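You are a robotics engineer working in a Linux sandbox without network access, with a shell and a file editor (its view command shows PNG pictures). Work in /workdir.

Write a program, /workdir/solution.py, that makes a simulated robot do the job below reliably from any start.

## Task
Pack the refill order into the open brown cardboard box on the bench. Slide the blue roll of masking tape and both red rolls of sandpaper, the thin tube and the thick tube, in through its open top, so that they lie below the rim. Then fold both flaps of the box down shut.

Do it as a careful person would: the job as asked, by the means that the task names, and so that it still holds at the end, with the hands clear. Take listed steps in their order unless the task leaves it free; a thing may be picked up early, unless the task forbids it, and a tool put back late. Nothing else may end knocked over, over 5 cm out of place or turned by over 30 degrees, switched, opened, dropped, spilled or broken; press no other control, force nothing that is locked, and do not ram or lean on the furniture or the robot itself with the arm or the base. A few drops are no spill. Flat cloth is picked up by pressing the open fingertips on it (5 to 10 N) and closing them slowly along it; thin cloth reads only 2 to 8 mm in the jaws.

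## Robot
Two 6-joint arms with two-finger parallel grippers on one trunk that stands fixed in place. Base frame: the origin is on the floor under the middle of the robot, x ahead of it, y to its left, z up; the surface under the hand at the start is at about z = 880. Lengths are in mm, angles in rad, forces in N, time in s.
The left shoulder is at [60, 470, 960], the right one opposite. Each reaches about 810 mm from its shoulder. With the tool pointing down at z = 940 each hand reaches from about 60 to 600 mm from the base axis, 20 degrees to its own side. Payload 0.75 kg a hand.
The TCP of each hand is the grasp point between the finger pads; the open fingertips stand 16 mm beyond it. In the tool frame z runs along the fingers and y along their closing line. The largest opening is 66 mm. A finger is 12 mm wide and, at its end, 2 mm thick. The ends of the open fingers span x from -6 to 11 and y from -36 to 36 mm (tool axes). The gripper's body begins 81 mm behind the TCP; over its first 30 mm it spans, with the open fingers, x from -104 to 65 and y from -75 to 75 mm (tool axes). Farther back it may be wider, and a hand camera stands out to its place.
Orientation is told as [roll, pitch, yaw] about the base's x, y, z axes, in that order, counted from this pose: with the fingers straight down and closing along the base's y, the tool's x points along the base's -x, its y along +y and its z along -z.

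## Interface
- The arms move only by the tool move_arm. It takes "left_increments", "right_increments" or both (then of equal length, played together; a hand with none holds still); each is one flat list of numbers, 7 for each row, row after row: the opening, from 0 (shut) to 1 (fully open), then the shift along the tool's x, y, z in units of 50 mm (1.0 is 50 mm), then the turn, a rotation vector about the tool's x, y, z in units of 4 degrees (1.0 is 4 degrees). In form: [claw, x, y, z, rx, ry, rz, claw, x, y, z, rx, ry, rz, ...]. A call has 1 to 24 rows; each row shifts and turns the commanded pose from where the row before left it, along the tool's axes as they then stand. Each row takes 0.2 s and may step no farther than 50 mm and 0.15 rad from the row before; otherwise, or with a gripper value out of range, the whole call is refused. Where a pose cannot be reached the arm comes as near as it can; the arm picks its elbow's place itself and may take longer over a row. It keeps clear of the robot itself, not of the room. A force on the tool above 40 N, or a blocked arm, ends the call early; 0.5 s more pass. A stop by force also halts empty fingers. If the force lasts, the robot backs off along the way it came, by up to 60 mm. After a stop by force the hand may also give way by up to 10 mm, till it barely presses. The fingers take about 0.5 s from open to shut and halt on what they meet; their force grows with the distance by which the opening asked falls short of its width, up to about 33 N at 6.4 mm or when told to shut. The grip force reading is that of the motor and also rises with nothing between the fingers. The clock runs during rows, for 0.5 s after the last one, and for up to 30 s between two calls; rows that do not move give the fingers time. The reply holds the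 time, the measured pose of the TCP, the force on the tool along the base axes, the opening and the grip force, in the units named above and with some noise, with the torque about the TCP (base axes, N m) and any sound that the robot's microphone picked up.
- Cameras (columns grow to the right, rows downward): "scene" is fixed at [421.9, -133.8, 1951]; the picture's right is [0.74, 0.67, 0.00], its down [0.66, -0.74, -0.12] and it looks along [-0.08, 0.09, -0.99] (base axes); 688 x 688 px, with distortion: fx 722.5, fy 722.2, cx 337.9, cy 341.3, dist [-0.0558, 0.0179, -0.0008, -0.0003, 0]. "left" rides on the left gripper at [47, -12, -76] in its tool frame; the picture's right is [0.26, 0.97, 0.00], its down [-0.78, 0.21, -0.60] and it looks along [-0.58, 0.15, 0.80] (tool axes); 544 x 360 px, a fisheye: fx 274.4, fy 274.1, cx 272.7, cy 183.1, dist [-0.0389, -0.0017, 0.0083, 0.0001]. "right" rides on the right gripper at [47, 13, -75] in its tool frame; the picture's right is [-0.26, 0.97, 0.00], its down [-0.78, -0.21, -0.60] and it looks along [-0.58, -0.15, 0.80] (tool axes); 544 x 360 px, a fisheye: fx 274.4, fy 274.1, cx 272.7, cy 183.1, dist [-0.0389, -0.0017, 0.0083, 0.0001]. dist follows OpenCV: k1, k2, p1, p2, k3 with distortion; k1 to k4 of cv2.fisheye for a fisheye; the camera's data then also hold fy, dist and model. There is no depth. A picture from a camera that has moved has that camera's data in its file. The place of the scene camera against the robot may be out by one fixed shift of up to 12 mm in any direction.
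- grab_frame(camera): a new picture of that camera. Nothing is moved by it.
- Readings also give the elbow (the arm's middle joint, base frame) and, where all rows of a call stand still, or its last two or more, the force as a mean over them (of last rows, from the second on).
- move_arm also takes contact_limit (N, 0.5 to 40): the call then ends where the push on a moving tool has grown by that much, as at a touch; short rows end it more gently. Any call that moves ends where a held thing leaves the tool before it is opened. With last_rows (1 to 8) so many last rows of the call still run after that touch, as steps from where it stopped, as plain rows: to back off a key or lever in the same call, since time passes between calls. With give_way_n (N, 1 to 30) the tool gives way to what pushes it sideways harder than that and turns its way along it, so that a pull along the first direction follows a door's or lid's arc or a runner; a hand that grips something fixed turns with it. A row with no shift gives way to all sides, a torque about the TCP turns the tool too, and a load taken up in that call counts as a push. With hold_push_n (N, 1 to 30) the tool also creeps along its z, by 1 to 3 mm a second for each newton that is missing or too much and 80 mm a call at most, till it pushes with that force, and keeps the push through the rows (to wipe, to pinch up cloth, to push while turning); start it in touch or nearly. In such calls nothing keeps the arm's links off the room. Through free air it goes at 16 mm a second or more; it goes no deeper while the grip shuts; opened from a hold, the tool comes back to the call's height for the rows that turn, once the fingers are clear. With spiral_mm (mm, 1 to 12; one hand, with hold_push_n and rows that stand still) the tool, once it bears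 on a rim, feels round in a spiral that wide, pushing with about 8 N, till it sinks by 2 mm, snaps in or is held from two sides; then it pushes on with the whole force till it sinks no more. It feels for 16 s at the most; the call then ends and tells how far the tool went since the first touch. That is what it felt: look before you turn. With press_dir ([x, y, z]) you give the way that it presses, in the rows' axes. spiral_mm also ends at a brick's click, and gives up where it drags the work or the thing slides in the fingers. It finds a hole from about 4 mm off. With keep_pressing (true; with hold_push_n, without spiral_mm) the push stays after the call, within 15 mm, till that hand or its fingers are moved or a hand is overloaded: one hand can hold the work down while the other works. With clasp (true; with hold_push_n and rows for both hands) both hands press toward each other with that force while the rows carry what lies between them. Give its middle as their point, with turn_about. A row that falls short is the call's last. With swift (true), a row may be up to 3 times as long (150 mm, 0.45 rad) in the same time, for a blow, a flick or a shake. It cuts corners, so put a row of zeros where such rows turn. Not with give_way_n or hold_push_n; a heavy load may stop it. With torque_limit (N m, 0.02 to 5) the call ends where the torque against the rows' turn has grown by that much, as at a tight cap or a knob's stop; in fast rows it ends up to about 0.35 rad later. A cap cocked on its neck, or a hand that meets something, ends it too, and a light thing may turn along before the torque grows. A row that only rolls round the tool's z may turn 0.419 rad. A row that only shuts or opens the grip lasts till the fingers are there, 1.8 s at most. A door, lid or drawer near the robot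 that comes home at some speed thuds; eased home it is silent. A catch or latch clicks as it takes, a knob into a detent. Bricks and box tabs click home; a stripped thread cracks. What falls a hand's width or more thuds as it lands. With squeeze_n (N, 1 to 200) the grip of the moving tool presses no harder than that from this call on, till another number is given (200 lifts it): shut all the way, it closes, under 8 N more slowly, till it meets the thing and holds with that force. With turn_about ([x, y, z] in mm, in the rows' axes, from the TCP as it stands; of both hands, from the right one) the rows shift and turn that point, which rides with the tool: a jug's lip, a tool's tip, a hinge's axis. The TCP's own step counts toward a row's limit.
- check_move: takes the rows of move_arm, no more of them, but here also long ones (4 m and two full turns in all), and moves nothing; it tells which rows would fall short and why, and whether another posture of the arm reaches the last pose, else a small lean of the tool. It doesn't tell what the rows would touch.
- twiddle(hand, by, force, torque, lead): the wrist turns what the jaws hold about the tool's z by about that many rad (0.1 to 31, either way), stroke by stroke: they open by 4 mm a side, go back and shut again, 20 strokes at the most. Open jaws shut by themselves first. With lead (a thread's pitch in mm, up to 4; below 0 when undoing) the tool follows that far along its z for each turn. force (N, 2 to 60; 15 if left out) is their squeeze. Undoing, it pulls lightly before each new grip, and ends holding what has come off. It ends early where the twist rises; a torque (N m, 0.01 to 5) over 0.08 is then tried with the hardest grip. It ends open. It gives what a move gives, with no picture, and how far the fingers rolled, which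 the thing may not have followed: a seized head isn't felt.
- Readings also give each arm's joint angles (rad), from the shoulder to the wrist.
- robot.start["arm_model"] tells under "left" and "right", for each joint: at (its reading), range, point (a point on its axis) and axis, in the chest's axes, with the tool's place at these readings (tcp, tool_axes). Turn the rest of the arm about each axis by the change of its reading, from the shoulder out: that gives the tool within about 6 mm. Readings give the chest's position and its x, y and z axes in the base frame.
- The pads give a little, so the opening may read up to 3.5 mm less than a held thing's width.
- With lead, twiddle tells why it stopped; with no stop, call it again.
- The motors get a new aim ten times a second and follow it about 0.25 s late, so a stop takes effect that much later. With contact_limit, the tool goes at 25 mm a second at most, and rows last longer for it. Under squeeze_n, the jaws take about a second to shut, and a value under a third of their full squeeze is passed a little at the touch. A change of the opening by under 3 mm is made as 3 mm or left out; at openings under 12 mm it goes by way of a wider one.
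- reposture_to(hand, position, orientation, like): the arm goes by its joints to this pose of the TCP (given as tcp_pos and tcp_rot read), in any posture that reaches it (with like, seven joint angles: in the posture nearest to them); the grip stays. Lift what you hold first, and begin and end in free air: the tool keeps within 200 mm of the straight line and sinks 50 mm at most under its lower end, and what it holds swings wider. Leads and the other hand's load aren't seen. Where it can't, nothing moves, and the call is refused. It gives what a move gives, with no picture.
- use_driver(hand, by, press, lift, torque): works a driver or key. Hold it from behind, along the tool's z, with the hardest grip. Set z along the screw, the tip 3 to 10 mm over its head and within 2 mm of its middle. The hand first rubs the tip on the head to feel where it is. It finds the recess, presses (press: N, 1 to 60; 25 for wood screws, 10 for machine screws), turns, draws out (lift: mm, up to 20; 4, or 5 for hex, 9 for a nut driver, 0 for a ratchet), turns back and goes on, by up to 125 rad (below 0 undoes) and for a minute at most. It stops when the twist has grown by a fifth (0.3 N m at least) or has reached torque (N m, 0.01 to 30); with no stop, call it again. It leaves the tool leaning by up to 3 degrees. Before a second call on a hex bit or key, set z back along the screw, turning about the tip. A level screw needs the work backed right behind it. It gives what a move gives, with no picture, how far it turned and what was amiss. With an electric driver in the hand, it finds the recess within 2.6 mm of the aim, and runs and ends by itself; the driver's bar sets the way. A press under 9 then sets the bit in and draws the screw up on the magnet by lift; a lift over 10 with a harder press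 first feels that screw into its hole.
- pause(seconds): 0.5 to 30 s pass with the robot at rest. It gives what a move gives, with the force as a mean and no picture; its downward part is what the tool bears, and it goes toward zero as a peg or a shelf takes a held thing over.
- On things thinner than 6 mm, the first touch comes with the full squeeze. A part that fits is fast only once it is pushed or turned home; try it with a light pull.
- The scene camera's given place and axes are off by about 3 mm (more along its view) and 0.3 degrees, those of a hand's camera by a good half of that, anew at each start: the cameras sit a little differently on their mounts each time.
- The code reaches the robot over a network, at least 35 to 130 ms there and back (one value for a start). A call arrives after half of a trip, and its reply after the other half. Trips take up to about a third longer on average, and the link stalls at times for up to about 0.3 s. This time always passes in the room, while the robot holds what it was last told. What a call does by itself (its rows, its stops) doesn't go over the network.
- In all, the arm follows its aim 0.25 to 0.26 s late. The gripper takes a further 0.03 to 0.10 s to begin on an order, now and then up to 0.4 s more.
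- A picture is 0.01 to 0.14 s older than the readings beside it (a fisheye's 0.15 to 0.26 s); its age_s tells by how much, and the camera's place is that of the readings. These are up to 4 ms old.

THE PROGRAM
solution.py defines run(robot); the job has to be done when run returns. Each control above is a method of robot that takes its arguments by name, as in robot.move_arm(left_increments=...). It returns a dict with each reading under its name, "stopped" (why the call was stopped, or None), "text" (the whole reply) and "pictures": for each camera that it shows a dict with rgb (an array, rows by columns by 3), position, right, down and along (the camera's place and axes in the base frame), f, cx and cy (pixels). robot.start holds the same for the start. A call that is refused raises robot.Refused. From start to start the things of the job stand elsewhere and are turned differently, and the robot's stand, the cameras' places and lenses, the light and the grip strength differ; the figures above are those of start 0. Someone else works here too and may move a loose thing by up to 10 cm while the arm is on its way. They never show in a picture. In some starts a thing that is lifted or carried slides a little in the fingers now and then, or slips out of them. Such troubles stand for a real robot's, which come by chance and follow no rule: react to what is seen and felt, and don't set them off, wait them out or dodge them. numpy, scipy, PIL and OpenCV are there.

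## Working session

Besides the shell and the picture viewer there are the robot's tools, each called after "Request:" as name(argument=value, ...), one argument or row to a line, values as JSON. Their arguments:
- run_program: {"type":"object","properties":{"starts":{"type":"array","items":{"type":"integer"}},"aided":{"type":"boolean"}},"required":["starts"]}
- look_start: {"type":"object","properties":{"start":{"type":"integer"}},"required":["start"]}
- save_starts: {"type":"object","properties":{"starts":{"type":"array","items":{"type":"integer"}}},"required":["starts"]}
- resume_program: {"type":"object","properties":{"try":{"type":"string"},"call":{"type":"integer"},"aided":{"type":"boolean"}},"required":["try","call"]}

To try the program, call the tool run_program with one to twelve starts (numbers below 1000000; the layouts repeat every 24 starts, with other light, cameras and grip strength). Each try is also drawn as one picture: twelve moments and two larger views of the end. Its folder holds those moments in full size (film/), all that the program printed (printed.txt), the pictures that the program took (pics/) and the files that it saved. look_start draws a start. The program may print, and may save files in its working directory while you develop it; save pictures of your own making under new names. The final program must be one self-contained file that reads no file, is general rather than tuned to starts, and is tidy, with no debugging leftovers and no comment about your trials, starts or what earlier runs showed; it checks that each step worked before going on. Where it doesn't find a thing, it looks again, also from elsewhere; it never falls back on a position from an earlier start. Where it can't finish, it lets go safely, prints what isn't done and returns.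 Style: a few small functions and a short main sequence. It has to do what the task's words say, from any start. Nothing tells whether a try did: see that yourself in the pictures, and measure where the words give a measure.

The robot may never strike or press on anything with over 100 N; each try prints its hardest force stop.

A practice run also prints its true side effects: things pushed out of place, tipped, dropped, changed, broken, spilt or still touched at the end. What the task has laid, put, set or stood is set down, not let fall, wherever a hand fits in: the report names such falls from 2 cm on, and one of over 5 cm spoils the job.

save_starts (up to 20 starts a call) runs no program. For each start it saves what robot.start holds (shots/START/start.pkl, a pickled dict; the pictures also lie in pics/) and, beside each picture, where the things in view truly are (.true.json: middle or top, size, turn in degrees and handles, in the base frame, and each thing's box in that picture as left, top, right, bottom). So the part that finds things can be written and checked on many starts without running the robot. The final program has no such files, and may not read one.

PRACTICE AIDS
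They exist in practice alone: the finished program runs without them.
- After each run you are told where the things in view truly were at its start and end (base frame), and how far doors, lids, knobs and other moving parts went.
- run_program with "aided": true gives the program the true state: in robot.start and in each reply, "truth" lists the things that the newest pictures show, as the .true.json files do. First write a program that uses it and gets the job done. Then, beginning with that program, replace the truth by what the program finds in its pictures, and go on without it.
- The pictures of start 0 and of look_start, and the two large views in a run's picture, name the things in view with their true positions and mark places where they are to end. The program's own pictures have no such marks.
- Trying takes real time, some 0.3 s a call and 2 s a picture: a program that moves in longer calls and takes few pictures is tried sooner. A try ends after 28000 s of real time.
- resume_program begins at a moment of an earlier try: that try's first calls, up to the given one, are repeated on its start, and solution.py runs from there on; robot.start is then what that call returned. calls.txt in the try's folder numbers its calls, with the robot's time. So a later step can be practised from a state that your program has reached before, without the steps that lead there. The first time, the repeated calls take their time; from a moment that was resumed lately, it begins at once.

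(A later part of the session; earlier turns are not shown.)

```bash
cd /workdir; cat src/1_geometry.py src/2_vision.py
```

```text
"""Pack the tape roll and both sanding sleeves into the cardboard box, then fold its flaps shut.

The scene camera finds the box, the things and the clutter. Each arm measures its own joint errors
by looking at the box. Grasps, set-downs and paths are searched for against a model of the hand,
and the hand camera checks each of them from close by. Lengths are in mm, angles in rad, and
poses are 4 x 4 matrices in the base frame.
"""
from collections import Counter
from dataclasses import dataclass, replace
from functools import cached_property
from itertools import combinations, product

import cv2
import numpy as np
from scipy import ndimage
from scipy.spatial import KDTree
from scipy.spatial.transform import Rotation

BENCH = 880.0
HALF_X, HALF_Y, RIM, WALL, FLAP = 100.0, 130.0, 100.0, 3.5, 100.0
FRONT, BACK = 0, 1
X, Y, Z = 0, 1, 2
RNG = np.random.default_rng(0)


class Setback(Exception):
    """A step did not work out; the robot has to look again before it goes on."""


# ------------------------------------------------------------------ geometry

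def turn(axis, angle):
    angle = np.asarray(angle, float)
    i, j = (axis + 1) % 3, (axis + 2) % 3
    pose = np.tile(np.eye(4), angle.shape + (1, 1))
    pose[..., i, i] = pose[..., j, j] = np.cos(angle)
    pose[..., j, i], pose[..., i, j] = np.sin(angle), -np.sin(angle)
    return pose


def shift(x=0.0, y=0.0, z=0.0):
    offset = np.stack(np.broadcast_arrays(x, y, z), -1)
    pose = np.tile(np.eye(4), offset.shape[:-1] + (1, 1))
    pose[..., :3, 3] = offset
    return pose


def nudge(step):
    """The pose of a shift and a rotation vector, six numbers."""
    pose = shift(step[..., 0], step[..., 1], step[..., 2])
    pose[..., :3, :3] = Rotation.from_rotvec(step[..., 3:]).as_matrix()
    return pose


def step_between(start, end):
    """The shift and rotation vector from one pose to another, in the axes of the first."""
    change = inverse(start) @ end
    return np.concatenate([origin(change), Rotation.from_matrix(change[..., :3, :3]).as_rotvec()], -1)


def inverse(pose):
    return np.linalg.inv(pose)


def origin(pose):
    return pose[..., :3, 3]


def carry(pose, points):
    return points @ np.swapaxes(pose[..., :3, :3], -1, -2) + origin(pose)[..., None, :]


def length(vectors):
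    return np.sqrt(np.einsum('...i,...i', vectors, vectors))


def is_lying(pose):
    return abs(pose[Z, Z]) < 0.7


def block_distance(*beyond):
    """Signed distance from a block, given how far a point lies beyond it along each axis."""
    outside = np.sqrt(sum(np.maximum(b, 0) ** 2 for b in beyond))
    return outside + np.minimum(np.maximum.reduce(beyond), 0)


def search(score, samples, rounds=10, elite=30, brood=12, bounds=(-np.inf, np.inf)):
    """Evolve the samples toward the highest score(samples, progress); returns the best and its score."""
    jitter = samples.std(0)
    for progress in np.linspace(0, 1, rounds):
        values = score(samples, progress)
        order = np.argsort(-values)[:elite]
        best, value = samples[order], values[order[0]]
        count = len(best) * brood
        drift = (best[RNG.integers(len(best), size=count)] - best[RNG.integers(len(best), size=count)])
        noise = RNG.normal(size=drift.shape) * jitter * 0.25 * 0.04 ** progress
        children = np.repeat(best, brood, 0) + drift * RNG.uniform(0, 0.7, (count, 1)) + noise
        samples = np.clip(np.vstack([best, children]), *bounds)
    return best[0], value


def minimise(cost, mean, spread, bounds, rounds=45, count=80):
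    """The least cost near the mean and its parameters, by drawing from an adapting normal distribution."""
    covariance, least, best = np.diag(np.square(spread)), np.inf, mean
    weights = np.log((count // 4 + 0.5) / np.arange(1, count // 4 + 1))
    weights /= weights.sum()
    for _ in range(rounds):
        samples = np.clip(np.vstack([best, RNG.multivariate_normal(mean, covariance, count)]), *bounds)
        costs = cost(samples)
        order = np.argsort(costs)[:len(weights)]
        least, best, steps = costs[order[0]], samples[order[0]], samples[order] - mean
        mean = mean + weights @ steps
        covariance = 0.75 * covariance + 0.25 * steps.T * weights @ steps + 0.1 * np.outer(*[weights @ steps] * 2)
    return least, best


# ------------------------------------------------------------------ the box and the things

def hinge(flap, angle):
    """A flap's axes in the box's: x runs from the hinge to the free edge, z out of its outer face."""
    return turn(Z, np.pi * flap) @ shift(-HALF_X - 1, 0, RIM + 2) @ turn(Y, -angle)


@dataclass(frozen=True)
class Box:
    """Its pose lies in the middle of its bottom, x toward the back flap; shut flaps are at angle 0."""
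    pose: np.ndarray
    flaps: tuple

    def hinge(self, flap):
        return hinge(flap, self.flaps[flap])

    def panels(self):
        """The walls and flaps as (pose in the box's axes, half sizes)."""
        inset = WALL / 2
        walls = [(shift(s * (HALF_X - inset), 0, RIM / 2), (inset, HALF_Y, RIM / 2)) for s in (-1, 1)]
        walls += [(shift(0, s * (HALF_Y - inset), RIM / 2), (HALF_X, inset, RIM / 2)) for s in (-1, 1)]
        return walls + [(self.hinge(f) @ shift(FLAP / 2), (FLAP / 2, HALF_Y, 1.0)) for f in (FRONT, BACK)]

    def hides(self, points, eye):
        hidden = np.zeros(points.shape[:-1], bool)
        for pose, half in self.panels():
            local = inverse(self.pose @ pose)
            start = carry(local, points)
            way = carry(local, eye[None]) - start + 1e-9
            middle, reach = -start / way, np.abs((np.array(half) - 0.3) / way)
            enter, leave = (middle - reach).max(-1), (middle + reach).min(-1)
            hidden |= (enter < leave) & (enter > 0) & (enter < 1)
        return hidden

    def wall_distance(self, points):
        x, y, z = np.moveaxis(carry(inverse(self.pose), points), -1, 0)
        ring = block_distance(np.abs(x) - HALF_X + WALL / 2, np.abs(y) - HALF_Y + WALL / 2)
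        return block_distance(np.abs(ring) - WALL / 2, z - RIM)

    def flap_distance(self, flap, points):
        x, y, z = np.moveaxis(carry(inverse(self.pose @ self.hinge(flap)), points), -1, 0)
        return block_distance(np.abs(x - FLAP / 2) - FLAP / 2, np.abs(y) - HALF_Y, np.abs(z) - 1.5)

    def distance(self, points):
        return np.minimum.reduce([self.wall_distance(points)] + [self.flap_distance(f, points) for f in (FRONT, BACK)])

    def body_edges(self):
        edges = []
        for inset in (0.0, WALL):
            corners = np.array([[1, 1], [1, -1], [-1, -1], [-1, 1]]) * [HALF_X - inset, HALF_Y - inset]
            for a, b in zip(corners, np.roll(corners, 1, 0)):
                edges += [([*a, inset], [*b, inset]), ([*a, RIM], [*b, RIM]), ([*a, inset], [*a, RIM])]
        return carry(self.pose, np.array(edges))

    def flap_edges(self, flap):
        corners = np.array([[3, -1, 0], [FLAP, -1, 0], [FLAP, 1, 0], [3, 1, 0]]) * [1, HALF_Y, 1]
        return carry(self.pose @ self.hinge(flap), np.stack([corners[:-1], corners[1:]], 1))

    def edges(self):
        return np.concatenate([self.body_edges(), self.flap_edges(FRONT), self.flap_edges(BACK)])

    def with_flap(self, flap, angle):
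        return replace(self, flaps=tuple(angle if f == flap else self.flaps[f] for f in (FRONT, BACK)))


@dataclass(frozen=True)
class Thing:
    """A round thing; its pose lies in its middle, z along its axis. The jaws close on its width."""
    name: str
    colour: str
    radius: float
    height: float
    width: float
    opening: float
    squeeze: float

    @property
    def is_ring(self):
        return self.width < self.radius

    def fills(self, gap):
        """Whether shut jaws with this gap hold it; the pads and a card tube give a little."""
        return -11 < gap - self.width < 6

    def distance(self, pose, points):
        x, y, z = np.moveaxis(carry(inverse(pose), points), -1, 0)
        out = np.hypot(x, y) - self.radius
        if self.is_ring:
            out = np.abs(out + self.width / 2) - self.width / 2
        return block_distance(out, np.abs(z) - self.height / 2)

    def extent(self, pose, direction):
        """How far it reaches from its middle along a unit direction."""
        along = np.abs(pose[..., :3, Z] @ direction)
        return along * self.height / 2 + np.sqrt(np.maximum(1 - along ** 2, 0)) * self.radius

    def resting(self, x, y, yaw, lying, floor=BENCH):
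        level = floor + (self.radius if lying else self.height / 2)
        return shift(x, y, level) @ turn(Z, yaw) @ turn(Y, np.pi / 2 * lying)

    def balls(self):
        """Spheres (x, y, z, radius) that fill it."""
        if self.is_ring:
            around, size = np.linspace(0, 2 * np.pi, 16, endpoint=False), self.height / 2
            return np.array([[(self.radius - size) * np.cos(a), (self.radius - size) * np.sin(a), 0, size]
                             for a in around])
        end = self.height / 2 - self.radius / 2
        return np.array([[0, 0, z, self.radius] for z in np.linspace(-end, end, 7)])


TAPE = Thing('the roll of masking tape', 'blue', 56.0, 25.0, 18.0, 50.0, 32.0)
THIN = Thing('the thin sandpaper tube', 'red', 13.0, 115.0, 26.0, 56.0, 14.0)
THICK = Thing('the thick sandpaper tube', 'red', 20.0, 115.0, 40.0, 66.0, 14.0)
THINGS = (TAPE, THIN, THICK)


# ------------------------------------------------------------------ pictures

DIRECTIONS = 18
FAIR_SHARE = 0.33


class View:
    """A picture, its camera's pose and the colour maps that the fits work on."""

    def __init__(self, picture, correction=np.eye(4)):
        self.picture = picture
        axes = np.array([picture['right'], picture['down'], picture['along']]).T
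        self.pose = shift(*picture['position'])
        self.pose[:3, :3] = Rotation.from_matrix(axes).as_matrix()
        self.pose = correction @ self.pose
        smooth = cv2.GaussianBlur(picture['rgb'].astype(np.float32), (0, 0), 1.0)
        self.logs = np.log(smooth + 10)
        red, green, blue = np.moveaxis(self.logs, -1, 0)
        self.yellow = green - blue
        self.maps = {'red': np.clip((red - green - 0.8 * self.yellow - 0.03) / 0.3, 0, 1),
                     'blue': np.clip((blue - red + 0.25) / 0.7, 0, 1)}
        self.warm = cv2.GaussianBlur(red - blue, (0, 0), 1.0)
        self.robot = (np.abs(self.warm) < 0.22) & (smooth.max(-1) < 105)

    @property
    def eye(self):
        return origin(self.pose)

    def pixels(self, points):
        x, y, z = np.moveaxis(carry(inverse(self.pose), points), -1, 0)
        k = self.picture['dist']
        if self.picture['model'] == 'fisheye':
            off = np.hypot(x, y) + 1e-9
            angle = np.arctan2(off, z)
            scale = angle * np.polyval([k[3], k[2], k[1], k[0], 1], angle ** 2) / off
            u, v = x * scale, y * scale
        else:
            x, y = x / z, y / z
            off = x * x + y * y
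            scale = np.polyval([k[4], k[1], k[0], 1], off)
            u = x * scale + 2 * k[2] * x * y + k[3] * (off + 2 * x * x)
            v = y * scale + 2 * k[3] * x * y + k[2] * (off + 2 * y * y)
        return np.stack([self.picture['f'] * u + self.picture['cx'], self.picture['fy'] * v + self.picture['cy']], -1)

    def blank(self, thing, pose):
        """Leave the thing's silhouette, with a margin, out of all further fits."""
        wider = replace(thing, radius=thing.radius + 4, height=thing.height + 8)
        corners = np.round(self.pixels(outline(wider, pose[None], self.eye))).astype(np.int32)
        mask = cv2.fillPoly(np.zeros(self.robot.shape, np.uint8), corners, 1) > 0
        self.robot |= mask
        self.maps[thing.colour][mask] = 0

    @cached_property
    def clear(self):
        solid = cv2.morphologyEx(self.robot.astype(np.float32), cv2.MORPH_OPEN, np.ones((5, 5)))
        return 1 - cv2.dilate(solid, np.ones((7, 7)))

    def less_wood(self, values):
        """A map less its usual value on the bench's wood."""
        bench = self.pixels(np.mgrid[330:800:6, -450:450:6, BENCH:BENCH + 1].reshape(3, -1).T)
        return values - np.median(sample(values, bench)[sample(self.warm, bench) > 0.35])

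    @cached_property
    def cardboard(self):
        """From 1 where the colour is a little redder than the bench's wood to -1 where it is not."""
        red, green, _ = np.moveaxis(self.logs, -1, 0)
        hue = self.less_wood(cv2.GaussianBlur(red - 0.95 * green - 0.45 * self.yellow, (0, 0), 1.0))
        telling = self.clear * (hue < 0.17) * (self.maps['blue'] < 0.5)
        return np.clip((hue - 0.027) / 0.015, -1, 1) * telling

    @cached_property
    def edge_distances(self):
        """For each of some directions, how far every pixel is from a sharp edge that runs that way."""
        red, green, _ = np.moveaxis(self.logs, -1, 0)
        hue = cv2.GaussianBlur(red - green - 0.8 * self.yellow, (0, 0), 1.0)
        layers = np.dstack([self.logs, 5 * hue * np.clip(green - 3.8, 0, 1)])
        gx, gy = cv2.Sobel(layers, -1, 1, 0) / 8, cv2.Sobel(layers, -1, 0, 1) / 8
        tensor = cv2.GaussianBlur(np.dstack([(gx * gx - gy * gy).mean(-1), (2 * gx * gy).mean(-1)]), (0, 0), 0.6)
        strength, angle = np.sqrt(length(tensor)), np.arctan2(tensor[..., 1], tensor[..., 0]) / 2
        shading = (gx * cv2.GaussianBlur(gx, (0, 0), 4.0) + gy * cv2.GaussianBlur(gy, (0, 0), 4.0)).mean(-1)
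        grid = np.moveaxis(np.indices(angle.shape)[::-1], 0, -1)
        normal = np.dstack([np.cos(angle), np.sin(angle)])
        crest = np.maximum(sample(strength, grid + normal), sample(strength, grid - normal))
        edge = (strength >= crest) & (strength ** 2 - np.abs(shading) > 0.011 * strength) & (self.clear > 0)
        maps = []
        for direction in np.arange(DIRECTIONS) * np.pi / DIRECTIONS:
            chosen = (edge & (np.abs(np.cos(angle - direction)) > 0.975)).astype(np.uint8)
            _, labels, stats, _ = cv2.connectedComponentsWithStats(chosen)
            chosen[stats[labels, cv2.CC_STAT_AREA] < 7] = 0
            maps.append(np.pad(cv2.distanceTransform(1 - chosen, cv2.DIST_L2, 5), 1, constant_values=99))
        return np.minimum(maps, 99)

    def edge_distance(self, pixels, normals):
        maps = self.edge_distances
        direction = np.round(np.arctan2(normals[..., 1], normals[..., 0]) / np.pi * DIRECTIONS) % DIRECTIONS
        u, v = np.clip(pixels[..., 0] + 1, 0, maps.shape[2] - 1), np.clip(pixels[..., 1] + 1, 0, maps.shape[1] - 1)
        return sample(maps.reshape(-1, maps.shape[2]), np.stack([u, v + direction * maps.shape[1]], -1))


def sample(image, pixels):
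    """The image's values at pixels of any shape; zero outside it."""
    flat = pixels.reshape(-1, 2).astype(np.float32)
    grid = np.pad(flat, ((0, -len(flat) % 1000), (0, 0))).reshape(-1, 1000, 2)
    values = cv2.remap(image, grid, None, cv2.INTER_LINEAR)
    return values.reshape((-1,) + image.shape[2:])[:len(flat)].reshape(pixels.shape[:-1] + image.shape[2:])


def across(vectors):
    return np.stack([-vectors[..., 1], vectors[..., 0]], -1) / (length(vectors)[..., None] + 1e-9)


# ------------------------------------------------------------------ finding the box

def edge_points(edges, spacing=8.0):
    """Points along the edges, and for each the step to the next."""
    spans = edges[:, 1] - edges[:, 0]
    counts = np.ceil(length(spans) / spacing).astype(int)
    steps = np.repeat(spans / counts[:, None], counts, 0)
    places = np.concatenate([np.arange(count) + 0.5 for count in counts])
    return np.repeat(edges[:, 0], counts, 0) + places[:, None] * steps, steps


def seen_edge_points(view, box, edges):
    """The edge points that the box does not hide, with their normals and weights in the picture."""
    points, steps = edge_points(edges)
    seen = ~box.hides(points + 4 * (view.eye - points) / length(view.eye - points)[:, None], view.eye)
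    points, steps = points[seen], steps[seen]
    along = view.pixels(points + steps / 2) - view.pixels(points - steps / 2)
    return points, across(along), np.minimum(length(along) / 8, 1.5)


def closeness(distance, tolerance):
    return 1 / (1 + (distance / tolerance) ** 2)


def fit_box(view, box, edges, motion, covariance):
    """The parameters for which motion(parameters) lays the box's edges on those of the picture.

    Also returns the information that the picture holds on them and the share of edges matched.
    """
    points, normals, weights = seen_edge_points(view, box, edges)
    prior, size = inverse(covariance), len(covariance)

    def pixels(parameters):
        return view.pixels(carry(motion(parameters), points))

    def score(parameters, progress):
        near = closeness(view.edge_distance(pixels(parameters), normals), 6 * 0.25 ** progress)
        return near @ weights - 0.4 * np.sum(parameters @ prior * parameters, 1)

    best, _ = search(score, RNG.multivariate_normal(np.zeros(size), covariance, 3000), rounds=10)
    for _ in range(8):
        now = pixels(best)
        slopes = np.sum((pixels(best + 1e-3 * np.eye(size)) - now) * normals, -1).T / 1e-3
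        behind, here, ahead = (view.edge_distance(now + side * normals, normals) for side in (-1, 0, 1))
        miss = np.maximum(here, 1) * (behind - ahead) / 2
        trust = weights * closeness(here, 1.5) ** 2 / 4
        information = slopes.T * trust @ slopes
        best = best + np.linalg.solve(information + prior, slopes.T @ (trust * miss) - prior @ best)
    in_view = weights * sample(view.clear, now)
    return best, information, in_view @ closeness(here, 2.0) / (in_view.sum() + 10)


def flap_support(view, box, flap, taken):
    """How well the flap's outline lies on edges other than those taken, with none across its face."""
    lines = np.array([[[x, -HALF_Y + 10, 0], [x, HALF_Y - 10, 0]] for x in np.linspace(10, FLAP - 8, 12)])
    points, normals, weights = seen_edge_points(view, box, box.flap_edges(flap))
    pixels = view.pixels(points)
    weights = weights * sample(view.clear, pixels) * (taken.query(pixels)[0] > 4)
    support = weights @ (closeness(view.edge_distance(pixels, normals), 1.5) - 0.3)
    points, normals, weights = seen_edge_points(view, box, carry(box.pose @ box.hinge(flap), lines))
    face = view.pixels(points)
    weights = weights * (taken.query(face)[0] > 5) * (KDTree(pixels).query(face)[0] > 6)
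    return support - 0.3 * weights @ (view.edge_distance(face, normals) < 1.5)


def fit_flaps(views, box):
    """The box with the flap angles that suit these views, of which the first is the scene camera's."""
    for flap in (FRONT, BACK):
        others = edge_points(np.concatenate([box.body_edges()[1::3], box.flap_edges(1 - flap)[1:2]]), 2.0)[0]
        taken = [KDTree(view.pixels(others)) for view in views]
        tried = [box] + [box.with_flap(flap, angle) for angle in np.radians(np.arange(0, 171, 2.5))]
        support = cover(views[0], box.pose + np.zeros((len(tried), 1, 1)), np.array([b.flaps for b in tried])) / 20
        support[0] += 2 * len(views)
        support += [sum(flap_support(view, b, flap, tree) for view, tree in zip(views, taken)) for b in tried]
        box = tried[np.argmax(support)]
    return box


def slid(box, change):
    return box.pose @ shift(change[..., 0], change[..., 1]) @ turn(Z, change[..., 2])


def settle_box(view, box, edges, spread=(6.0, 6.0, 0.04)):
    """The box slid along the bench to where the picture shows it, and the share of edges matched."""
    change, _, share = fit_box(view, box, edges, lambda c: slid(box, c) @ inverse(box.pose), np.diag(spread) ** 2)
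    return replace(box, pose=slid(box, change)), share


def cover(view, poses, flaps):
    """For many poses and flap angles, the area of cardboard in the box's silhouette less that of others."""
    corners = np.array([[1, 1, 0], [1, -1, 0], [-1, -1, 0], [-1, 1, 0]]) * [HALF_X, HALF_Y, 0]
    flap = corners * [FLAP / HALF_X / 2, 1, 0] + [FLAP / 2, 0, 0]
    parts = [carry(poses, np.vstack([corners, corners + [0, 0, RIM]]))]
    parts += [carry(poses @ hinge(f, flaps[:, f]), flap) for f in (FRONT, BACK)]
    parts = [np.round(view.pixels(part) * 8).astype(np.int32) for part in parts]
    areas = []
    for outlines in zip(*parts):
        low, high = np.clip(np.percentile(np.vstack(outlines), [0, 100], 0) // 8 + [[0], [2]], 0, None).astype(int)
        window = view.cardboard[low[1]:high[1], low[0]:high[0]]
        mask = np.zeros(window.shape, np.uint8)
        for points in outlines:
            cv2.fillConvexPoly(mask, cv2.convexHull(points - np.int32(8 * low)), 1, shift=3)
        areas.append(np.sum(window * mask))
    return np.array(areas)


def rim_candidates(view, count=6):
    """Poses on the bench at which the picture shows a rectangle like the rim round cardboard."""
    points, steps = edge_points(Box(np.eye(4), (0.0, 0.0)).body_edges()[1:12:3], 20.0)
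    spots = np.mgrid[330:780:5, -350:350:5, BENCH:BENCH + 1].reshape(3, -1).T
    filled = sample(cv2.blur(view.cardboard, (81, 81)), view.pixels(spots + [0, 0, RIM]))
    spots = spots[np.argsort(-filled)[:1000]]
    poses = (shift(*spots.T)[:, None] @ turn(Z, np.radians(np.arange(-90, 90, 3)))).reshape(-1, 4, 4)
    pixels = view.pixels(carry(poses, points))
    normals = across(view.pixels(carry(poses, points + steps)) - pixels)
    inside = sample(view.cardboard, view.pixels(carry(poses, points * [0.93, 0.93, 1])))
    support = np.mean(closeness(view.edge_distance(pixels, normals), 3.0) + inside / 2, 1)
    chosen = []
    for pose in poses[np.argsort(-support)[:500]]:
        if len(chosen) < count and all(length(origin(pose) - origin(other)) > 8 for other in chosen):
            chosen.append(pose)
    return chosen


def find_box(view):
    """The box that fits the scene picture best, and the share of its edges matched."""
    fits = []
    for pose in rim_candidates(view):
        box = Box(pose, (np.pi / 2, np.pi / 2))
        box, _ = settle_box(view, box, box.body_edges()[1::3], (2.0, 2.0, 0.02))
        box = fit_flaps([view], box)
        box, share = settle_box(view, box, box.edges(), (2.0, 2.0, 0.02))
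        fits.append((cover(view, box.pose[None], np.array([box.flaps]))[0] / 20 + 300 * share, box, share))
    _, box, share = max(fits, key=lambda fit: fit[0])
    return fit_flaps([view], box), share


def track_box(view, box):
    """The box about where it was, unless the scene picture shows it clearly better elsewhere."""
    box, share = settle_box(view, box, box.edges(), (2.0, 2.0, 0.01))
    for spread in ((12.0, 12.0, 0.06), (45.0, 45.0, 0.12)):
        other, other_share = settle_box(view, box, box.edges(), spread)
        if other_share > share + 0.05:
            return track_box(view, other)
    return box, share


# ------------------------------------------------------------------ finding the things

def outline(thing, poses, eye, count=24):
    """Points round the silhouettes of the thing at many poses, as seen from the eye."""
    x, y, z = np.moveaxis(carry(inverse(poses), eye[None]), -1, 0)
    toward, tangent = np.arctan2(y, x), np.arccos(np.minimum(thing.radius / (np.hypot(x, y) + 1e-9), 1))
    part = np.arange(count) / count
    angles, levels = [], []
    for end in (1, -1):
        sweep = np.where(end * z > thing.height / 2, 2 * (tangent - np.pi), 2 * tangent)
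        angles += [toward + end * (sweep * part - tangent), toward + end * tangent + 0 * part]
        levels += [end + 0 * part, end * (1 - 2 * part)]
    angles, levels = np.concatenate(angles, -1), np.concatenate(levels) * thing.height / 2
    ring = thing.radius * np.cos(angles), thing.radius * np.sin(angles), levels + 0 * angles
    return carry(poses, np.stack(ring, -1))


def outline_match(view, box, thing, poses, reach):
    """For each pose, the shares of its outline that part the thing's colour from others, and in view."""
    points = outline(thing, poses, view.eye)
    corners, middles = view.pixels(points[:, ::2]), view.pixels(points[:, 1::2])
    sides = np.roll(corners, -1, 1) - corners
    inward = across(sides)
    inward *= np.sign(np.sum(inward * (middles.mean(1, keepdims=True) - middles), (1, 2)))[:, None, None]
    weights = length(sides) / length(sides).sum(1, keepdims=True) * ~box.hides(points[:, 1::2], view.eye)
    colour = view.maps[thing.colour]
    in_view = np.maximum(colour > 0.5, ~view.robot).astype(np.float32)
    layers = np.dstack([colour, in_view])
    matched = visible = 0
    for pixels in (reach, 2 * reach):
        inner, outer = sample(layers, middles + pixels * inward), sample(layers, middles - pixels * inward)
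        known = weights * inner[..., 1] * outer[..., 1] / 2
        matched, visible = matched + np.sum(known * (inner - outer)[..., 0], 1), visible + known.sum(1)
    return matched, visible


def fit_thing(view, box, thing, posed, samples, reach, cost=lambda parameters: 0):
    """The pose posed(parameters) that fits the picture best, with the shares of its outline matched and in view."""
    def score(parameters, progress):
        matched, visible = outline_match(view, box, thing, posed(parameters), reach * (1.2 / reach) ** progress)
        return matched - 0.25 * visible - cost(parameters)

    pose = posed(search(score, samples, rounds=12, elite=20)[0][None])
    return pose[0], *np.ravel(outline_match(view, box, thing, pose, 2.0))


def refit_thing(view, box, thing, pose, frame, spread):
    """The thing's pose in a close view, within the spread along and about a frame's axes; None if not there."""
    samples = RNG.normal(size=(1500, 6))
    pose, matched, visible = fit_thing(view, box, thing, lambda s: frame @ nudge(s * spread) @ inverse(frame) @ pose,
                                       samples, 10.0, lambda s: 0.004 * np.sum(s ** 2, 1))
    return pose if matched > max(0.5 * visible, 0.12) else None


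def spot_thing(view, box, thing):
    """The best fit of the thing at rest on the bench or in the box, upright or lying, and the share matched."""
    grid = np.mgrid[270:850:4, -750:750:4].reshape(2, -1).T
    fits = [(None, 0)]
    for lying in (False, True):
        places = origin(thing.resting(*grid.T, 0.0, lying))
        spots = grid[sample(view.maps[thing.colour], view.pixels(places)) > 0.8]
        if len(spots) >= 5:
            spread = thing.radius if thing.is_ring else 5.0
            samples = np.column_stack([RNG.choice(spots, 4000) + RNG.uniform(-spread, spread, (4000, 2)),
                                       RNG.uniform(0, np.pi, 4000)])
            fits.append(fit_thing(view, box, thing, lambda p: thing.resting(*p.T, lying), samples, 3.0)[:2])
    return max(fits, key=lambda fit: fit[1])


def find_things(views, box, things, least):
    """The poses of the things of which a view shows at least this share; the plainest is taken first."""
    fits = [(*spot_thing(view, box, thing), thing) for thing in things for view in views]
    pose, matched, thing = max(fits, key=lambda fit: fit[1], default=(None, 0, None))
    if matched < least:
        return {}
    for view in views:
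        view.blank(thing, pose)
    return {thing: pose} | find_things(views, box, [other for other in things if other is not thing], least)


class Clutter:
    """Whatever is grey in the scene picture, taken to be as high as its outline and its size allow."""
    CORNER, CELL, COUNTS, TALLEST = np.array([330.0, -800.0, BENCH]), 8.0, (72, 200, 32), 165.0

    def __init__(self, view, robot_balls):
        grey = np.uint8((view.less_wood(view.yellow) < -0.14) & (view.maps['red'] < 0.5) & (view.maps['blue'] < 0.7))
        for *centre, radius in robot_balls:
            size = (radius + 20) * view.picture['f'] / length(centre - view.eye)
            cv2.circle(grey, view.pixels(np.array([centre]))[0].astype(int).tolist(), int(size), 0, -1)
        grey = cv2.morphologyEx(cv2.medianBlur(grey, 5), cv2.MORPH_OPEN, np.ones((7, 7)))
        cells = self.CORNER + self.CELL * np.moveaxis(np.indices(self.COUNTS), 0, -1)
        solid = sample(grey, np.clip(view.pixels(cells), 0, len(grey) - 1)) > 0
        solid = np.logical_and.accumulate(solid, axis=Z)
        girth = ndimage.maximum_filter(ndimage.distance_transform_edt(np.pad(solid[..., 0], 1))[1:-1, 1:-1], 21)
        solid &= cells[..., Z] - BENCH < np.minimum(2 * self.CELL * girth, self.TALLEST)[..., None]
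        solid[..., 0] |= ~solid.any()
        self.distances = self.CELL * (ndimage.distance_transform_edt(~solid) - ndimage.distance_transform_edt(solid))

    def distance(self, points):
        place = (points - self.CORNER) / self.CELL
        inside = np.clip(place, 0, np.array(self.COUNTS) - 1)
        nearest = np.moveaxis(np.round(inside).astype(int), -1, 0)
        return self.distances[tuple(nearest)] + self.CELL * length(place - inside)
```

```bash
cd /workdir; cat src/3_arm.py src/4_plan.py
```

```text
# ------------------------------------------------------------------ the arms

UPPER_ARM, FOREARM, HAND, KINK = 305.85, 300.0, 199.8, 0.196
MAX_GAP, FINGERTIP = 66.0, 16.0
DOWN = turn(Y, np.pi)
JOINT_LOW = np.array([-1.7, -1.5, 0.37, -2.95, 0.3, -2.95])
JOINT_HIGH = np.array([1.7, 1.35, 2.6, 2.95, 2.0, 2.95])
JOINT_PLAY = np.array([0.003, 0.003, 0.005, 0.012, 0.009, 0.015])
LIFT = np.array([0, -1.0, 0, 0, 0, 0])
PARK = np.array([0, -0.2, 1.45, 0, 1.85, 0])


def tool_axes(azimuth, tilt, roll=0.0):
    """Fingers that point down, leaned by the tilt toward the azimuth and rolled about themselves."""
    return turn(Z, azimuth) @ turn(Y, -tilt) @ DOWN @ turn(Z, roll)


def chain(shoulder, joints):
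    """The poses of the forearm, at the elbow, and of the tool."""
    q = np.moveaxis(joints, -1, 0)
    forearm = shoulder @ turn(Z, q[0]) @ turn(Y, q[1]) @ shift(z=UPPER_ARM) @ turn(Y, q[2])
    return forearm, forearm @ shift(z=FOREARM) @ turn(Z, q[3]) @ turn(Y, q[4]) @ turn(Z, q[5]) @ shift(z=HAND)


def solve(shoulder, tool):
    """The joints for a tool pose; the elbow's bend is negative where it is out of reach."""
    x, y, z = np.moveaxis(origin(tool @ shift(z=-HAND)) - origin(shoulder), -1, 0)
    cosine = (x * x + y * y + z * z - UPPER_ARM ** 2 - FOREARM ** 2) / (2 * UPPER_ARM * FOREARM)
    bend = np.arccos(np.clip(cosine, -1, 1))
    waist = np.arctan2(y, x)
    pitch = np.arctan2(np.hypot(x, y), z) - np.arctan2(FOREARM * np.sin(bend), UPPER_ARM + FOREARM * np.cos(bend))
    wrist = turn(Y, -pitch - bend) @ turn(Z, -waist) @ tool
    return np.stack([waist, pitch, bend - 3 * np.maximum(cosine - 1, 0), np.arctan2(wrist[..., 1, 2], wrist[..., 0, 2]),
                     np.arccos(np.clip(wrist[..., 2, 2], -1, 1)), np.arctan2(wrist[..., 2, 1], -wrist[..., 2, 0])], -1)


def strain(joints):
    """How far the joints are beyond their comfortable range, in which the wrist is never straight."""
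    return np.sum(np.maximum(JOINT_LOW - joints, 0) + np.maximum(joints - JOINT_HIGH, 0), -1)


def finger_balls(gap):
    slices = [(14, 5, 0, 3), (2, 8, 0, 8), (-10, 13, 0, 14), (-24, 19, 1, 20), (-38, 25, 3, 25), (-50, 28, 4, 27),
              (-65, 20, 5, 27)]
    return np.array([[2 + u * (half - 0.4 * (outer - inner)), v * (gap + inner + outer) / 2, z, (outer - inner) / 2]
                     for z, half, inner, outer in slices for u in (-1, 1) for v in (-1, 1)])


def body_balls(side):
    rail = [[u * x, y, -88, 13] for y, x in [(-65, 13), (-45, 16), (-24, 20), (0, 22), (24, 20), (45, 16), (65, 13)]
            for u in (-1, 1)]
    mount = [[x, y, z, 13] for x, z in [(-100, -122), (-93, -104), (-70, -126), (-68, -112)] for y in (-12, 12)]
    camera = [[55, -12 * side, -82, 13], [40, 0, -88, 10], [-45, 0, -124, 15]]
    return np.array(rail + mount + camera + [[0, 0, z, 36] for z in (-120, -145, -170, -200)], float)


def moved(pose, balls):
    """Spheres, as rows of x, y, z and radius, carried to one pose or to many."""
    centres = carry(pose, balls[:, :3])
    return np.concatenate([centres, np.broadcast_to(balls[:, 3:], centres.shape[:-1] + (1,))], -1)


class Arm:
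    """Moves one arm by its joints, making up for their lag and for the errors of their readings."""
    FIRST_DOUBT = np.diag(np.concatenate([np.radians([1.2, 0.8, 1.2, 3, 2.5, 3]), [6, 6, 2]]) ** 2)

    def __init__(self, robot, name):
        self.robot, self.name, self.side = robot, name, 1 if name == 'left' else -1
        self.shoulder = shift(60, 470 * self.side, 960)
        self.errors = np.zeros(9)
        self.doubt = self.FIRST_DOUBT
        self.lags = np.radians([[0.4, 1.8, 0.6, 0.5, -0.2, 0.4], [-0.4, 0.0, -0.8, -0.5, 0.8, -0.4]])
        self.opening, self.load, self.grasp = MAX_GAP, None, None
        self.read(robot.start)
        self.anchor()

    def anchor(self):
        """Command the arm to where it stands, so that its command is known."""
        position, orientation, angles = (self.reply[f'{self.name}_{key}'] for key in ('tcp_pos', 'tcp_rot', 'joint angles'))
        self.command = solve(self.shoulder, self.read_pose)
        self.read(self.robot.reposture_to(hand=self.name, position=position, orientation=orientation, like=angles))

    def read(self, reply):
        angles = np.array(reply[f'{self.name}_joint angles'])[[0, 1, 3, 4, 5, 6]]
        self.reading = angles * [-self.side, 1, 1, -self.side, 1, -self.side] + [0, KINK, -KINK, 0, 0, 0]
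        self.read_pose = shift(*reply[f'{self.name}_tcp_pos']) @ DOWN
        self.read_pose[:3, :3] = Rotation.from_euler('xyz', reply[f'{self.name}_tcp_rot']).as_matrix() @ DOWN[:3, :3]
        self.gap, self.reply = reply[f'{self.name}_finger_gap'], reply

    @property
    def joints(self):
        return self.reading + self.errors[:6]

    def correction(self, errors):
        """What turns a pose as the arm reads it now into the true one, given these errors."""
        true = chain(shift(*np.moveaxis(errors[..., 6:], -1, 0)) @ self.shoulder, self.reading + errors[..., :6])[1]
        return true @ inverse(chain(self.shoulder, self.reading)[1])

    @property
    def pose(self):
        return self.correction(self.errors) @ self.read_pose

    @property
    def load_pose(self):
        return self.pose @ inverse(self.grasp)

    def chain(self, joints):
        return chain(shift(*self.errors[6:]) @ self.shoulder, joints)

    def solve(self, tool):
        return solve(shift(*self.errors[6:]) @ self.shoulder, tool)

    def balls(self, joints, gap):
        """The spheres of the fingers, and those of the rest of the hand and the forearm."""
        forearm, tool = self.chain(joints)
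        link = np.array([[0, 0, z, 40] for z in np.linspace(60, FOREARM - 30, 6)])
        return moved(tool, finger_balls(gap)), np.concatenate([moved(tool, body_balls(self.side)), moved(forearm, link)], -2)

    def send(self, steps, **options):
        """Run the rows; returns why they were stopped, if they were."""
        rows = np.column_stack([np.full(len(steps), self.opening / MAX_GAP), steps / np.repeat([50, np.radians(4)], 3)])
        self.read(self.robot.move_arm(**{f'{self.name}_increments': rows.ravel().tolist()}, **options))
        reason = self.reply['stopped']
        if reason:
            self.anchor()
        if self.load and not self.load.fills(self.gap):
            lost, self.load = self.load, None
            raise Setback(f'{lost.name} slipped out of the fingers')
        return reason

    def play(self, path):
        """Command these joints, one set a row. Friction alone can stop the arm, so it goes on unless it is stuck."""
        stops = []
        while len(path):
            rows, path = path[:24], path[24:]
            poses = chain(self.shoulder, np.vstack([self.command, rows]))[1]
            self.command = rows[-1]
            if self.send(step_between(poses[:-1], poses[1:])):
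                stops.append(origin(self.pose))
                if len(stops) > 8 or np.sum(length(np.array(stops) - stops[-1]) < 4) > 2:
                    raise Setback(f'the {self.name} arm is held back')
                rest = np.vstack([rows[np.argmin(length(rows - self.command)):], path])
                path = np.vstack([self.between(self.command, rest[0], 8.0), rest[1:]])

    def between(self, start, end, pace, ease=True):
        """The joints for rows that step no farther than the pace, less at the ends and with a straight elbow."""
        def part(count):
            share = np.linspace(0, 1, count + 1)[:, None]
            return start + (end - start) * (share - ease * np.sin(2 * np.pi * share) / 10)
        poses = chain(self.shoulder, part(40))[1]
        steps = step_between(poses[:-1], poses[1:])
        pace = min(pace, 45 * max(min(start[2], end[2]), JOINT_LOW[2]))
        rate = max(length(steps[:, :3]).max() / pace, length(steps[:, 3:]).max() / min(0.14, pace / 200))
        return part(int(40 * rate + 0.99))[1:]

    def go(self, goals, pace=40.0):
        """Go through these joints; each joint's command leads by the lag it last had on that way."""
        path, here, lag, ways = self.command[None], self.reading, self.reading - self.command, {}
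        for goal in np.atleast_2d(goals) - self.errors[:6]:
            start, here = here, np.where(np.abs(goal - here) > JOINT_PLAY, goal, here)
            for joint in np.flatnonzero(here != start):
                ways[joint] = int(here[joint] > start[joint])
                lag[joint] = self.lags[ways[joint], joint]
            path = np.vstack([path, self.between(path[-1], start - lag, 45.0, ease=False),
                              self.between(start - lag, here - lag, pace)])
        self.play(path[1:])
        for joint, way in ways.items():
            self.lags[way, joint] += np.clip(self.reading[joint] - self.command[joint] - lag[joint], -0.012, 0.012)

    def descend(self, joints, lifts):
        """Come down to the joints by the shoulder, in stages that set the other joints right."""
        for goal in joints + np.outer(lifts, LIFT):
            for allowed in (0, 5, 9):
                if self.height_over(goal) > allowed:
                    self.go(goal, pace=14)
            if self.height_over(goal) > 10:
                raise Setback(f'something is in the way of the {self.name} hand')

    def height_over(self, joints):
        return (self.pose - self.chain(joints)[1])[Z, 3]

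    def relax(self):
        """Stop pressing on whatever the hand has touched."""
        self.play(self.between(self.command, self.reading - self.lags.mean(0), 45.0, ease=False))

    def grip(self, opening, **options):
        self.opening = opening
        self.send(np.zeros((1, 6)), **options)

    def look(self):
        self.read(self.robot.pause(seconds=0.5))
        return View(self.robot.grab_frame(camera=self.name)['pictures'][self.name], self.correction(self.errors))

    def forget(self):
        """Let the errors fade a little, since they change with posture and load."""
        self.errors, self.doubt = 0.9 * self.errors, 0.81 * self.doubt + 0.19 * self.FIRST_DOUBT

    def calibrate(self, view, box):
        """Update the errors from a view of the box; returns the view set right and the share matched."""
        tool = self.pose
        tried = self.correction(self.errors + 1e-4 * np.eye(9)) @ self.read_pose
        slopes = step_between(tool, tried).T / 1e-4
        spread = slopes @ self.doubt @ slopes.T + np.diag(np.repeat([1.5, 0.006], 3) ** 2)
        step, information, share = fit_box(view, box, box.edges(), lambda s: tool @ inverse(tool @ nudge(s)), spread)
        if share > FAIR_SHARE:
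            gain = self.doubt @ slopes.T @ inverse(spread)
            self.errors = self.errors + gain @ step
            self.doubt = self.doubt - gain @ (spread - inverse(inverse(spread) + information)) @ gain.T
        view.pose = tool @ nudge(step) @ inverse(tool) @ view.pose
        return share


# ------------------------------------------------------------------ planning

STANDOFFS = (110.0, 55.0)
PLAY = 12.0
BRUSH = 8.0
RELEASE_HEIGHT = 5.0
TIP_HEIGHT = 3.0
FOLD_RADIUS = 68.0
SPARE_BEND = np.array([0, 0, 0.1, 0, 0, 0])


def hazard(clearance):
    """Near 0 for a wide clearance, 1 at a touch."""
    return np.exp(np.minimum(-clearance / 7, 2)) + np.maximum(-clearance - 14, 0)


@dataclass
class Scene:
    """What is known to be on the bench: the box, the clutter and the poses of the things not held."""
    box: Box
    clutter: Clutter
    places: dict

    def clearance(self, balls):
        """The least distance of the spheres from anything but the bench; packed things may be brushed."""
        points = balls[..., :3]
        distances = [self.box.distance(points), self.clutter.distance(points)]
        distances += [thing.distance(pose, points) + BRUSH * self.is_packed(thing) for thing, pose in self.places.items()]
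        return np.min(np.minimum.reduce(distances) - balls[..., 3], -1)

    def is_packed(self, thing):
        if thing not in self.places:
            return False
        pose = inverse(self.box.pose) @ self.places[thing]
        x, y, z = origin(pose)
        return abs(x) < HALF_X and abs(y) < HALF_Y and z + thing.extent(pose, np.eye(3)[Z]) < RIM

    def without(self, thing):
        return replace(self, places={other: pose for other, pose in self.places.items() if other is not thing})

    def clearances(self, arm, joints, gap, load=None, grasp=None):
        """Those of the fingers, of the rest of the arm and of the load, along the first axis."""
        fingers, body = arm.balls(joints, gap)
        found = [self.clearance(fingers), np.minimum(self.clearance(body), np.min(body[..., Z] - body[..., 3], -1) - BENCH)]
        if load:
            found.append(self.clearance(moved(arm.chain(joints)[1] @ inverse(grasp), load.balls())))
        return np.array(found)

    def risk(self, *posture):
        return hazard(self.clearances(*posture)).sum(0)


def grasp_pose(thing, tilt, along):
    """The tool in the thing's axes: on a ring's wall from above, or across a tube, off its middle."""
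    tip = FINGERTIP * np.cos(tilt) + 7 * np.abs(np.sin(tilt))
    if thing.is_ring:
        wall = shift(thing.radius - thing.width / 2, 0, tip + TIP_HEIGHT - thing.height / 2)
        return wall @ tool_axes(np.copysign(np.pi / 2, along), tilt)
    return shift(-np.maximum(tip + TIP_HEIGHT - thing.radius, 4), 0, along) @ turn(Y, np.pi / 2 - tilt)


def dip(tool, gap, floor):
    """How far the fingertips reach below a floor."""
    tips = np.array([[x, y * (gap / 2 + 2), FINGERTIP] for x in (-6, 9) for y in (-1, 1)])
    return np.maximum(floor - carry(tool, tips)[..., Z].min(-1), 0)


def pick_options(scene, arm, thing, grasps, spins=24):
    """The poses that look like the thing's own, and what each of the grasps costs with each of them."""
    place = scene.places[thing]
    sweep = 0.5 if is_lying(place) and not thing.is_ring else np.pi
    sources = place @ turn(Z, np.linspace(-sweep, sweep, spins, endpoint=False))[:, None] @ turn(X, [0, np.pi])
    sources = sources.reshape(-1, 4, 4)
    tools = sources @ grasps[..., None, :, :]
    approach = np.array([arm.solve(tools @ shift(z=-back)) for back in (0, 25, *STANDOFFS)])
    costs = 5 + 30 * (strain(approach).max(0) + np.maximum(tools[..., Z, Z], 0))
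    able = costs < 8
    approach, grasps = approach[:, able], np.broadcast_to(grasps[..., None, :, :], tools.shape)[able]
    lifted = approach[0] + LIFT * np.array([0.07, 0.16, 0.25])[:, None, None]
    risks = np.vstack([scene.risk(arm, approach, thing.opening),
                       scene.without(thing).risk(arm, lifted, thing.width, thing, grasps)])
    costs[able] += risks.max(0) + 0.2 * risks.mean(0) + 0.1 * dip(tools[able], thing.opening, BENCH + 2) - 5
    return sources, costs


class Transfer:
    """An arm's ways to bring a thing into the box.

    A way has six numbers: x, y, yaw and roll of the thing on the box's floor, and the grasp's tilt and place.
    """
    LIMITS = np.array([70, 95, 4.0, 0.6, 0.9, 42])
    SPREAD = np.array([8, 8, 0.25, 0.15, 0.12, 12])

    def __init__(self, scene, arm, thing):
        self.scene, self.arm, self.thing = scene.without(thing), arm, thing
        self.pick_costs = np.zeros((11, 4))
        if arm.load is not thing:
            tilt, along = np.mgrid[-1:1:11j, -1:1:4j] * self.LIMITS[4:, None, None]
            self.pick_costs = np.minimum(pick_options(scene, arm, thing, grasp_pose(thing, tilt, along))[1].min(-1), 5)
            self.pick_costs += 0.08 * tilt ** 2 + 0.05 * (along / 42) ** 2 * (not thing.is_ring)

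    def poses(self, ways):
        """The thing's pose when it and the fingertips are just above the floor, and the grasp."""
        x, y, yaw, roll, tilt, along = np.moveaxis(ways, -1, 0)
        lying = not self.thing.is_ring
        flat = self.scene.box.pose @ self.thing.resting(x, y, yaw, lying, WALL) @ turn(Z, roll * lying)
        grasp = self.arm.grasp if self.arm.load is self.thing else grasp_pose(self.thing, tilt, along)
        return shift(z=RELEASE_HEIGHT + dip(flat @ grasp, self.thing.width + PLAY, BENCH + WALL)) @ flat, grasp

    def rough_cost(self, ways):
        target, grasp = self.poses(ways)
        cells = (ways[:, 4:] / self.LIMITS[4:] + 1) / 2 * (np.array(self.pick_costs.shape) - 1)
        return 30 * strain(self.arm.solve(target @ grasp)) + ndimage.map_coordinates(self.pick_costs, cells.T, order=1)

    def cost(self, ways):
        target, grasp = self.poses(ways)
        joints, gap = self.arm.solve(target @ grasp), self.thing.width + PLAY
        risks = self.scene.risk(self.arm, joints + LIFT * np.array([0, 0.06, 0.13, 0.22])[:, None, None], gap, self.thing, grasp)
        fall = target[..., Z, 3] - self.thing.extent(target, np.eye(3)[Z]) - BENCH - WALL - RELEASE_HEIGHT
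        return self.rough_cost(ways) + risks.max(0) + 0.2 * risks.mean(0) + 0.005 * fall ** 2

    def crowding(self, ways, earlier, earlier_ways):
        """The risk that the thing or the fingers meet the thing of an earlier transfer."""
        target, grasp = self.poses(ways)
        balls = np.concatenate([moved(target, self.thing.balls()),
                                moved(target @ grasp, finger_balls(self.thing.width + PLAY))], -2)
        gaps = earlier.thing.distance(earlier.poses(earlier_ways)[0], balls[..., :3]) - balls[..., 3]
        return hazard(gaps.min(-1) + BRUSH)

    def fair_ways(self, count):
        ways = RNG.uniform(-self.LIMITS, self.LIMITS, (40000, 6))
        ways = ways[np.argsort(np.maximum(self.rough_cost(ways), 1), kind='stable')[:3000]]
        return ways[np.argsort(self.cost(ways))[:count]]


def layout_cost(transfers, ways):
    """The cost of doing the transfers in turn, given an array of ways for each."""
    alone = sum(transfer.cost(way.reshape(-1, 6)).reshape(way.shape[:-1]) for transfer, way in zip(transfers, ways))
    return alone + sum(transfers[j].crowding(ways[j], transfers[i], ways[i]) for i, j in combinations(range(len(ways)), 2))


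def plan_layout(transfers, known, fresh):
    """A way for each transfer, such that all leave room for each other; tried from the known and from fresh ways."""
    starts = [[known[t.thing] for t in transfers]] if all(t.thing in known for t in transfers) else []
    if fresh or not starts:
        fair = [transfer.fair_ways(60) for transfer in transfers]
        costs = layout_cost(transfers, [ways[index] for ways, index in zip(fair, np.ix_(*[range(60)] * len(fair)))])
        for _ in range(max(fresh, 1)):
            choice = np.unravel_index(np.argmin(costs), costs.shape)
            starts.append([ways[index] for ways, index in zip(fair, choice)])
            costs = costs + sum(np.ix_(*[0.5 * (length(ways[:, :2] - way[:2]) < 25) for ways, way in zip(fair, starts[-1])]))

    def cost(parameters):
        return layout_cost(transfers, np.split(parameters, len(transfers), 1))

    spread, limits = np.tile([Transfer.SPREAD, Transfer.LIMITS], len(transfers))
    tries = [minimise(cost, np.concatenate(start), spread, (-limits, limits), 30) for start in starts]
    _, best = minimise(cost, min(tries, key=lambda result: result[0])[1], spread / 3, (-limits, limits))
    return {transfer.thing: way for transfer, way in zip(transfers, np.split(best, len(transfers)))}


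def fold_pose(box, flap, ways, angle, share=0.0):
    """The tool with its tips at the flap's outer face, with the flap at the angle, or a share of the entry off it.

    A way has six numbers: the place along the hinge, the entry's distance from the flap, and the tool's
    azimuth, roll and first and last tilt.
    """
    along, entry, azimuth, roll, first, last = np.moveaxis(ways, -1, 0)
    tip = origin(box.pose @ hinge(flap, angle) @ shift(FOLD_RADIUS, along, 1.5 + share * entry))
    tilt = last + (first - last) * angle / max(box.flaps[flap], np.pi / 2)
    return shift(*np.moveaxis(tip, -1, 0)) @ tool_axes(azimuth, tilt, roll) @ shift(z=-FINGERTIP)


def plan_fold(scene, arm, flap):
    """The cost of the best way for the arm to fold the flap shut, and that way."""
    box = scene.box

    def cost(ways):
        entry = arm.solve(fold_pose(box, flap, ways, box.flaps[flap], 1.0))
        risks = list(scene.risk(arm, entry + LIFT * np.array([0, 0.05, 0.1])[:, None, None], 0))
        strains = [strain(entry)]
        for angle in np.linspace(box.flaps[flap], 0, 6):
            joints = arm.solve(fold_pose(box, flap, ways, angle))
            fingers, body = replace(scene, box=box.with_flap(flap, angle)).clearances(arm, joints, 0)
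            risks.append(hazard(body - 10) - np.minimum(fingers, 0) * (0.01 if angle else 0.1))
            strains.append(strain(joints - SPARE_BEND))
        awkward = hazard(HALF_Y - 15 - np.abs(ways[:, 0])) + 0.03 * np.sum(ways[:, 3:] ** 2, 1) + ways[:, 1] / 400
        return np.max(risks, 0) + np.mean(risks, 0) + 30 * np.max(strains, 0) + awkward

    bounds = [-100, 30, -np.pi, -1.6, 0, 0], [100, 70, np.pi, 1.6, 1.5, 1.0]
    ways = RNG.uniform(*bounds, (3000, 6))
    tries = [minimise(cost, way, [15, 8, 0.2, 0.3, 0.15, 0.15], bounds, 25, 40) for way in ways[np.argsort(cost(ways))[:3]]]
    return min(tries, key=lambda result: result[0])


def plan_path(scene, arm, goal):
    """Joints to go through: up by the shoulder as far as it takes, across, and down to the goal."""
    lifts = np.array(np.meshgrid(*[[0, 0.08, 0.16, 0.26, 0.4, 0.55]] * 2)).reshape(2, -1, 1)
    up, over = arm.joints + LIFT * lifts[0], goal + LIFT * lifts[1]
    crossing = up + (over - up) * np.linspace(0, 1, 25)[:, None, None]
    clearance = np.minimum(scene.clearances(arm, crossing, arm.gap, arm.load, arm.grasp).min(0),
                           arm.chain(crossing)[1][..., Z, 3] - FINGERTIP - BENCH - THICK.height).min(0)
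    best = np.argmin(np.exp(-clearance / 15) + 0.15 * lifts.sum((0, 2)) + strain(up) + strain(over))
    return np.array([up[best], over[best], goal])


def viewpoint(scene, arm, target, swing, roll):
    """Joints from which the hand's camera looks at the target as steeply as it can, from above the flaps."""
    x, y, _ = target - origin(arm.shoulder)
    tilt, back = np.mgrid[0.35:1.0:14j, 240:340:6j].reshape(2, -1)
    tools = shift(*target) @ tool_axes(np.arctan2(y, x) - swing * arm.side, tilt, -roll * arm.side) @ shift(50, 0, -back)
    joints = arm.solve(tools)
    clearance = np.minimum(scene.clearances(arm, joints, arm.gap, arm.load, arm.grasp).min(0),
                           tools[:, Z, 3] - FINGERTIP - BENCH - RIM - FLAP)
    return joints[np.argmin(30 * strain(joints - SPARE_BEND) + hazard(clearance - 25) + tilt + back / 400)]
```

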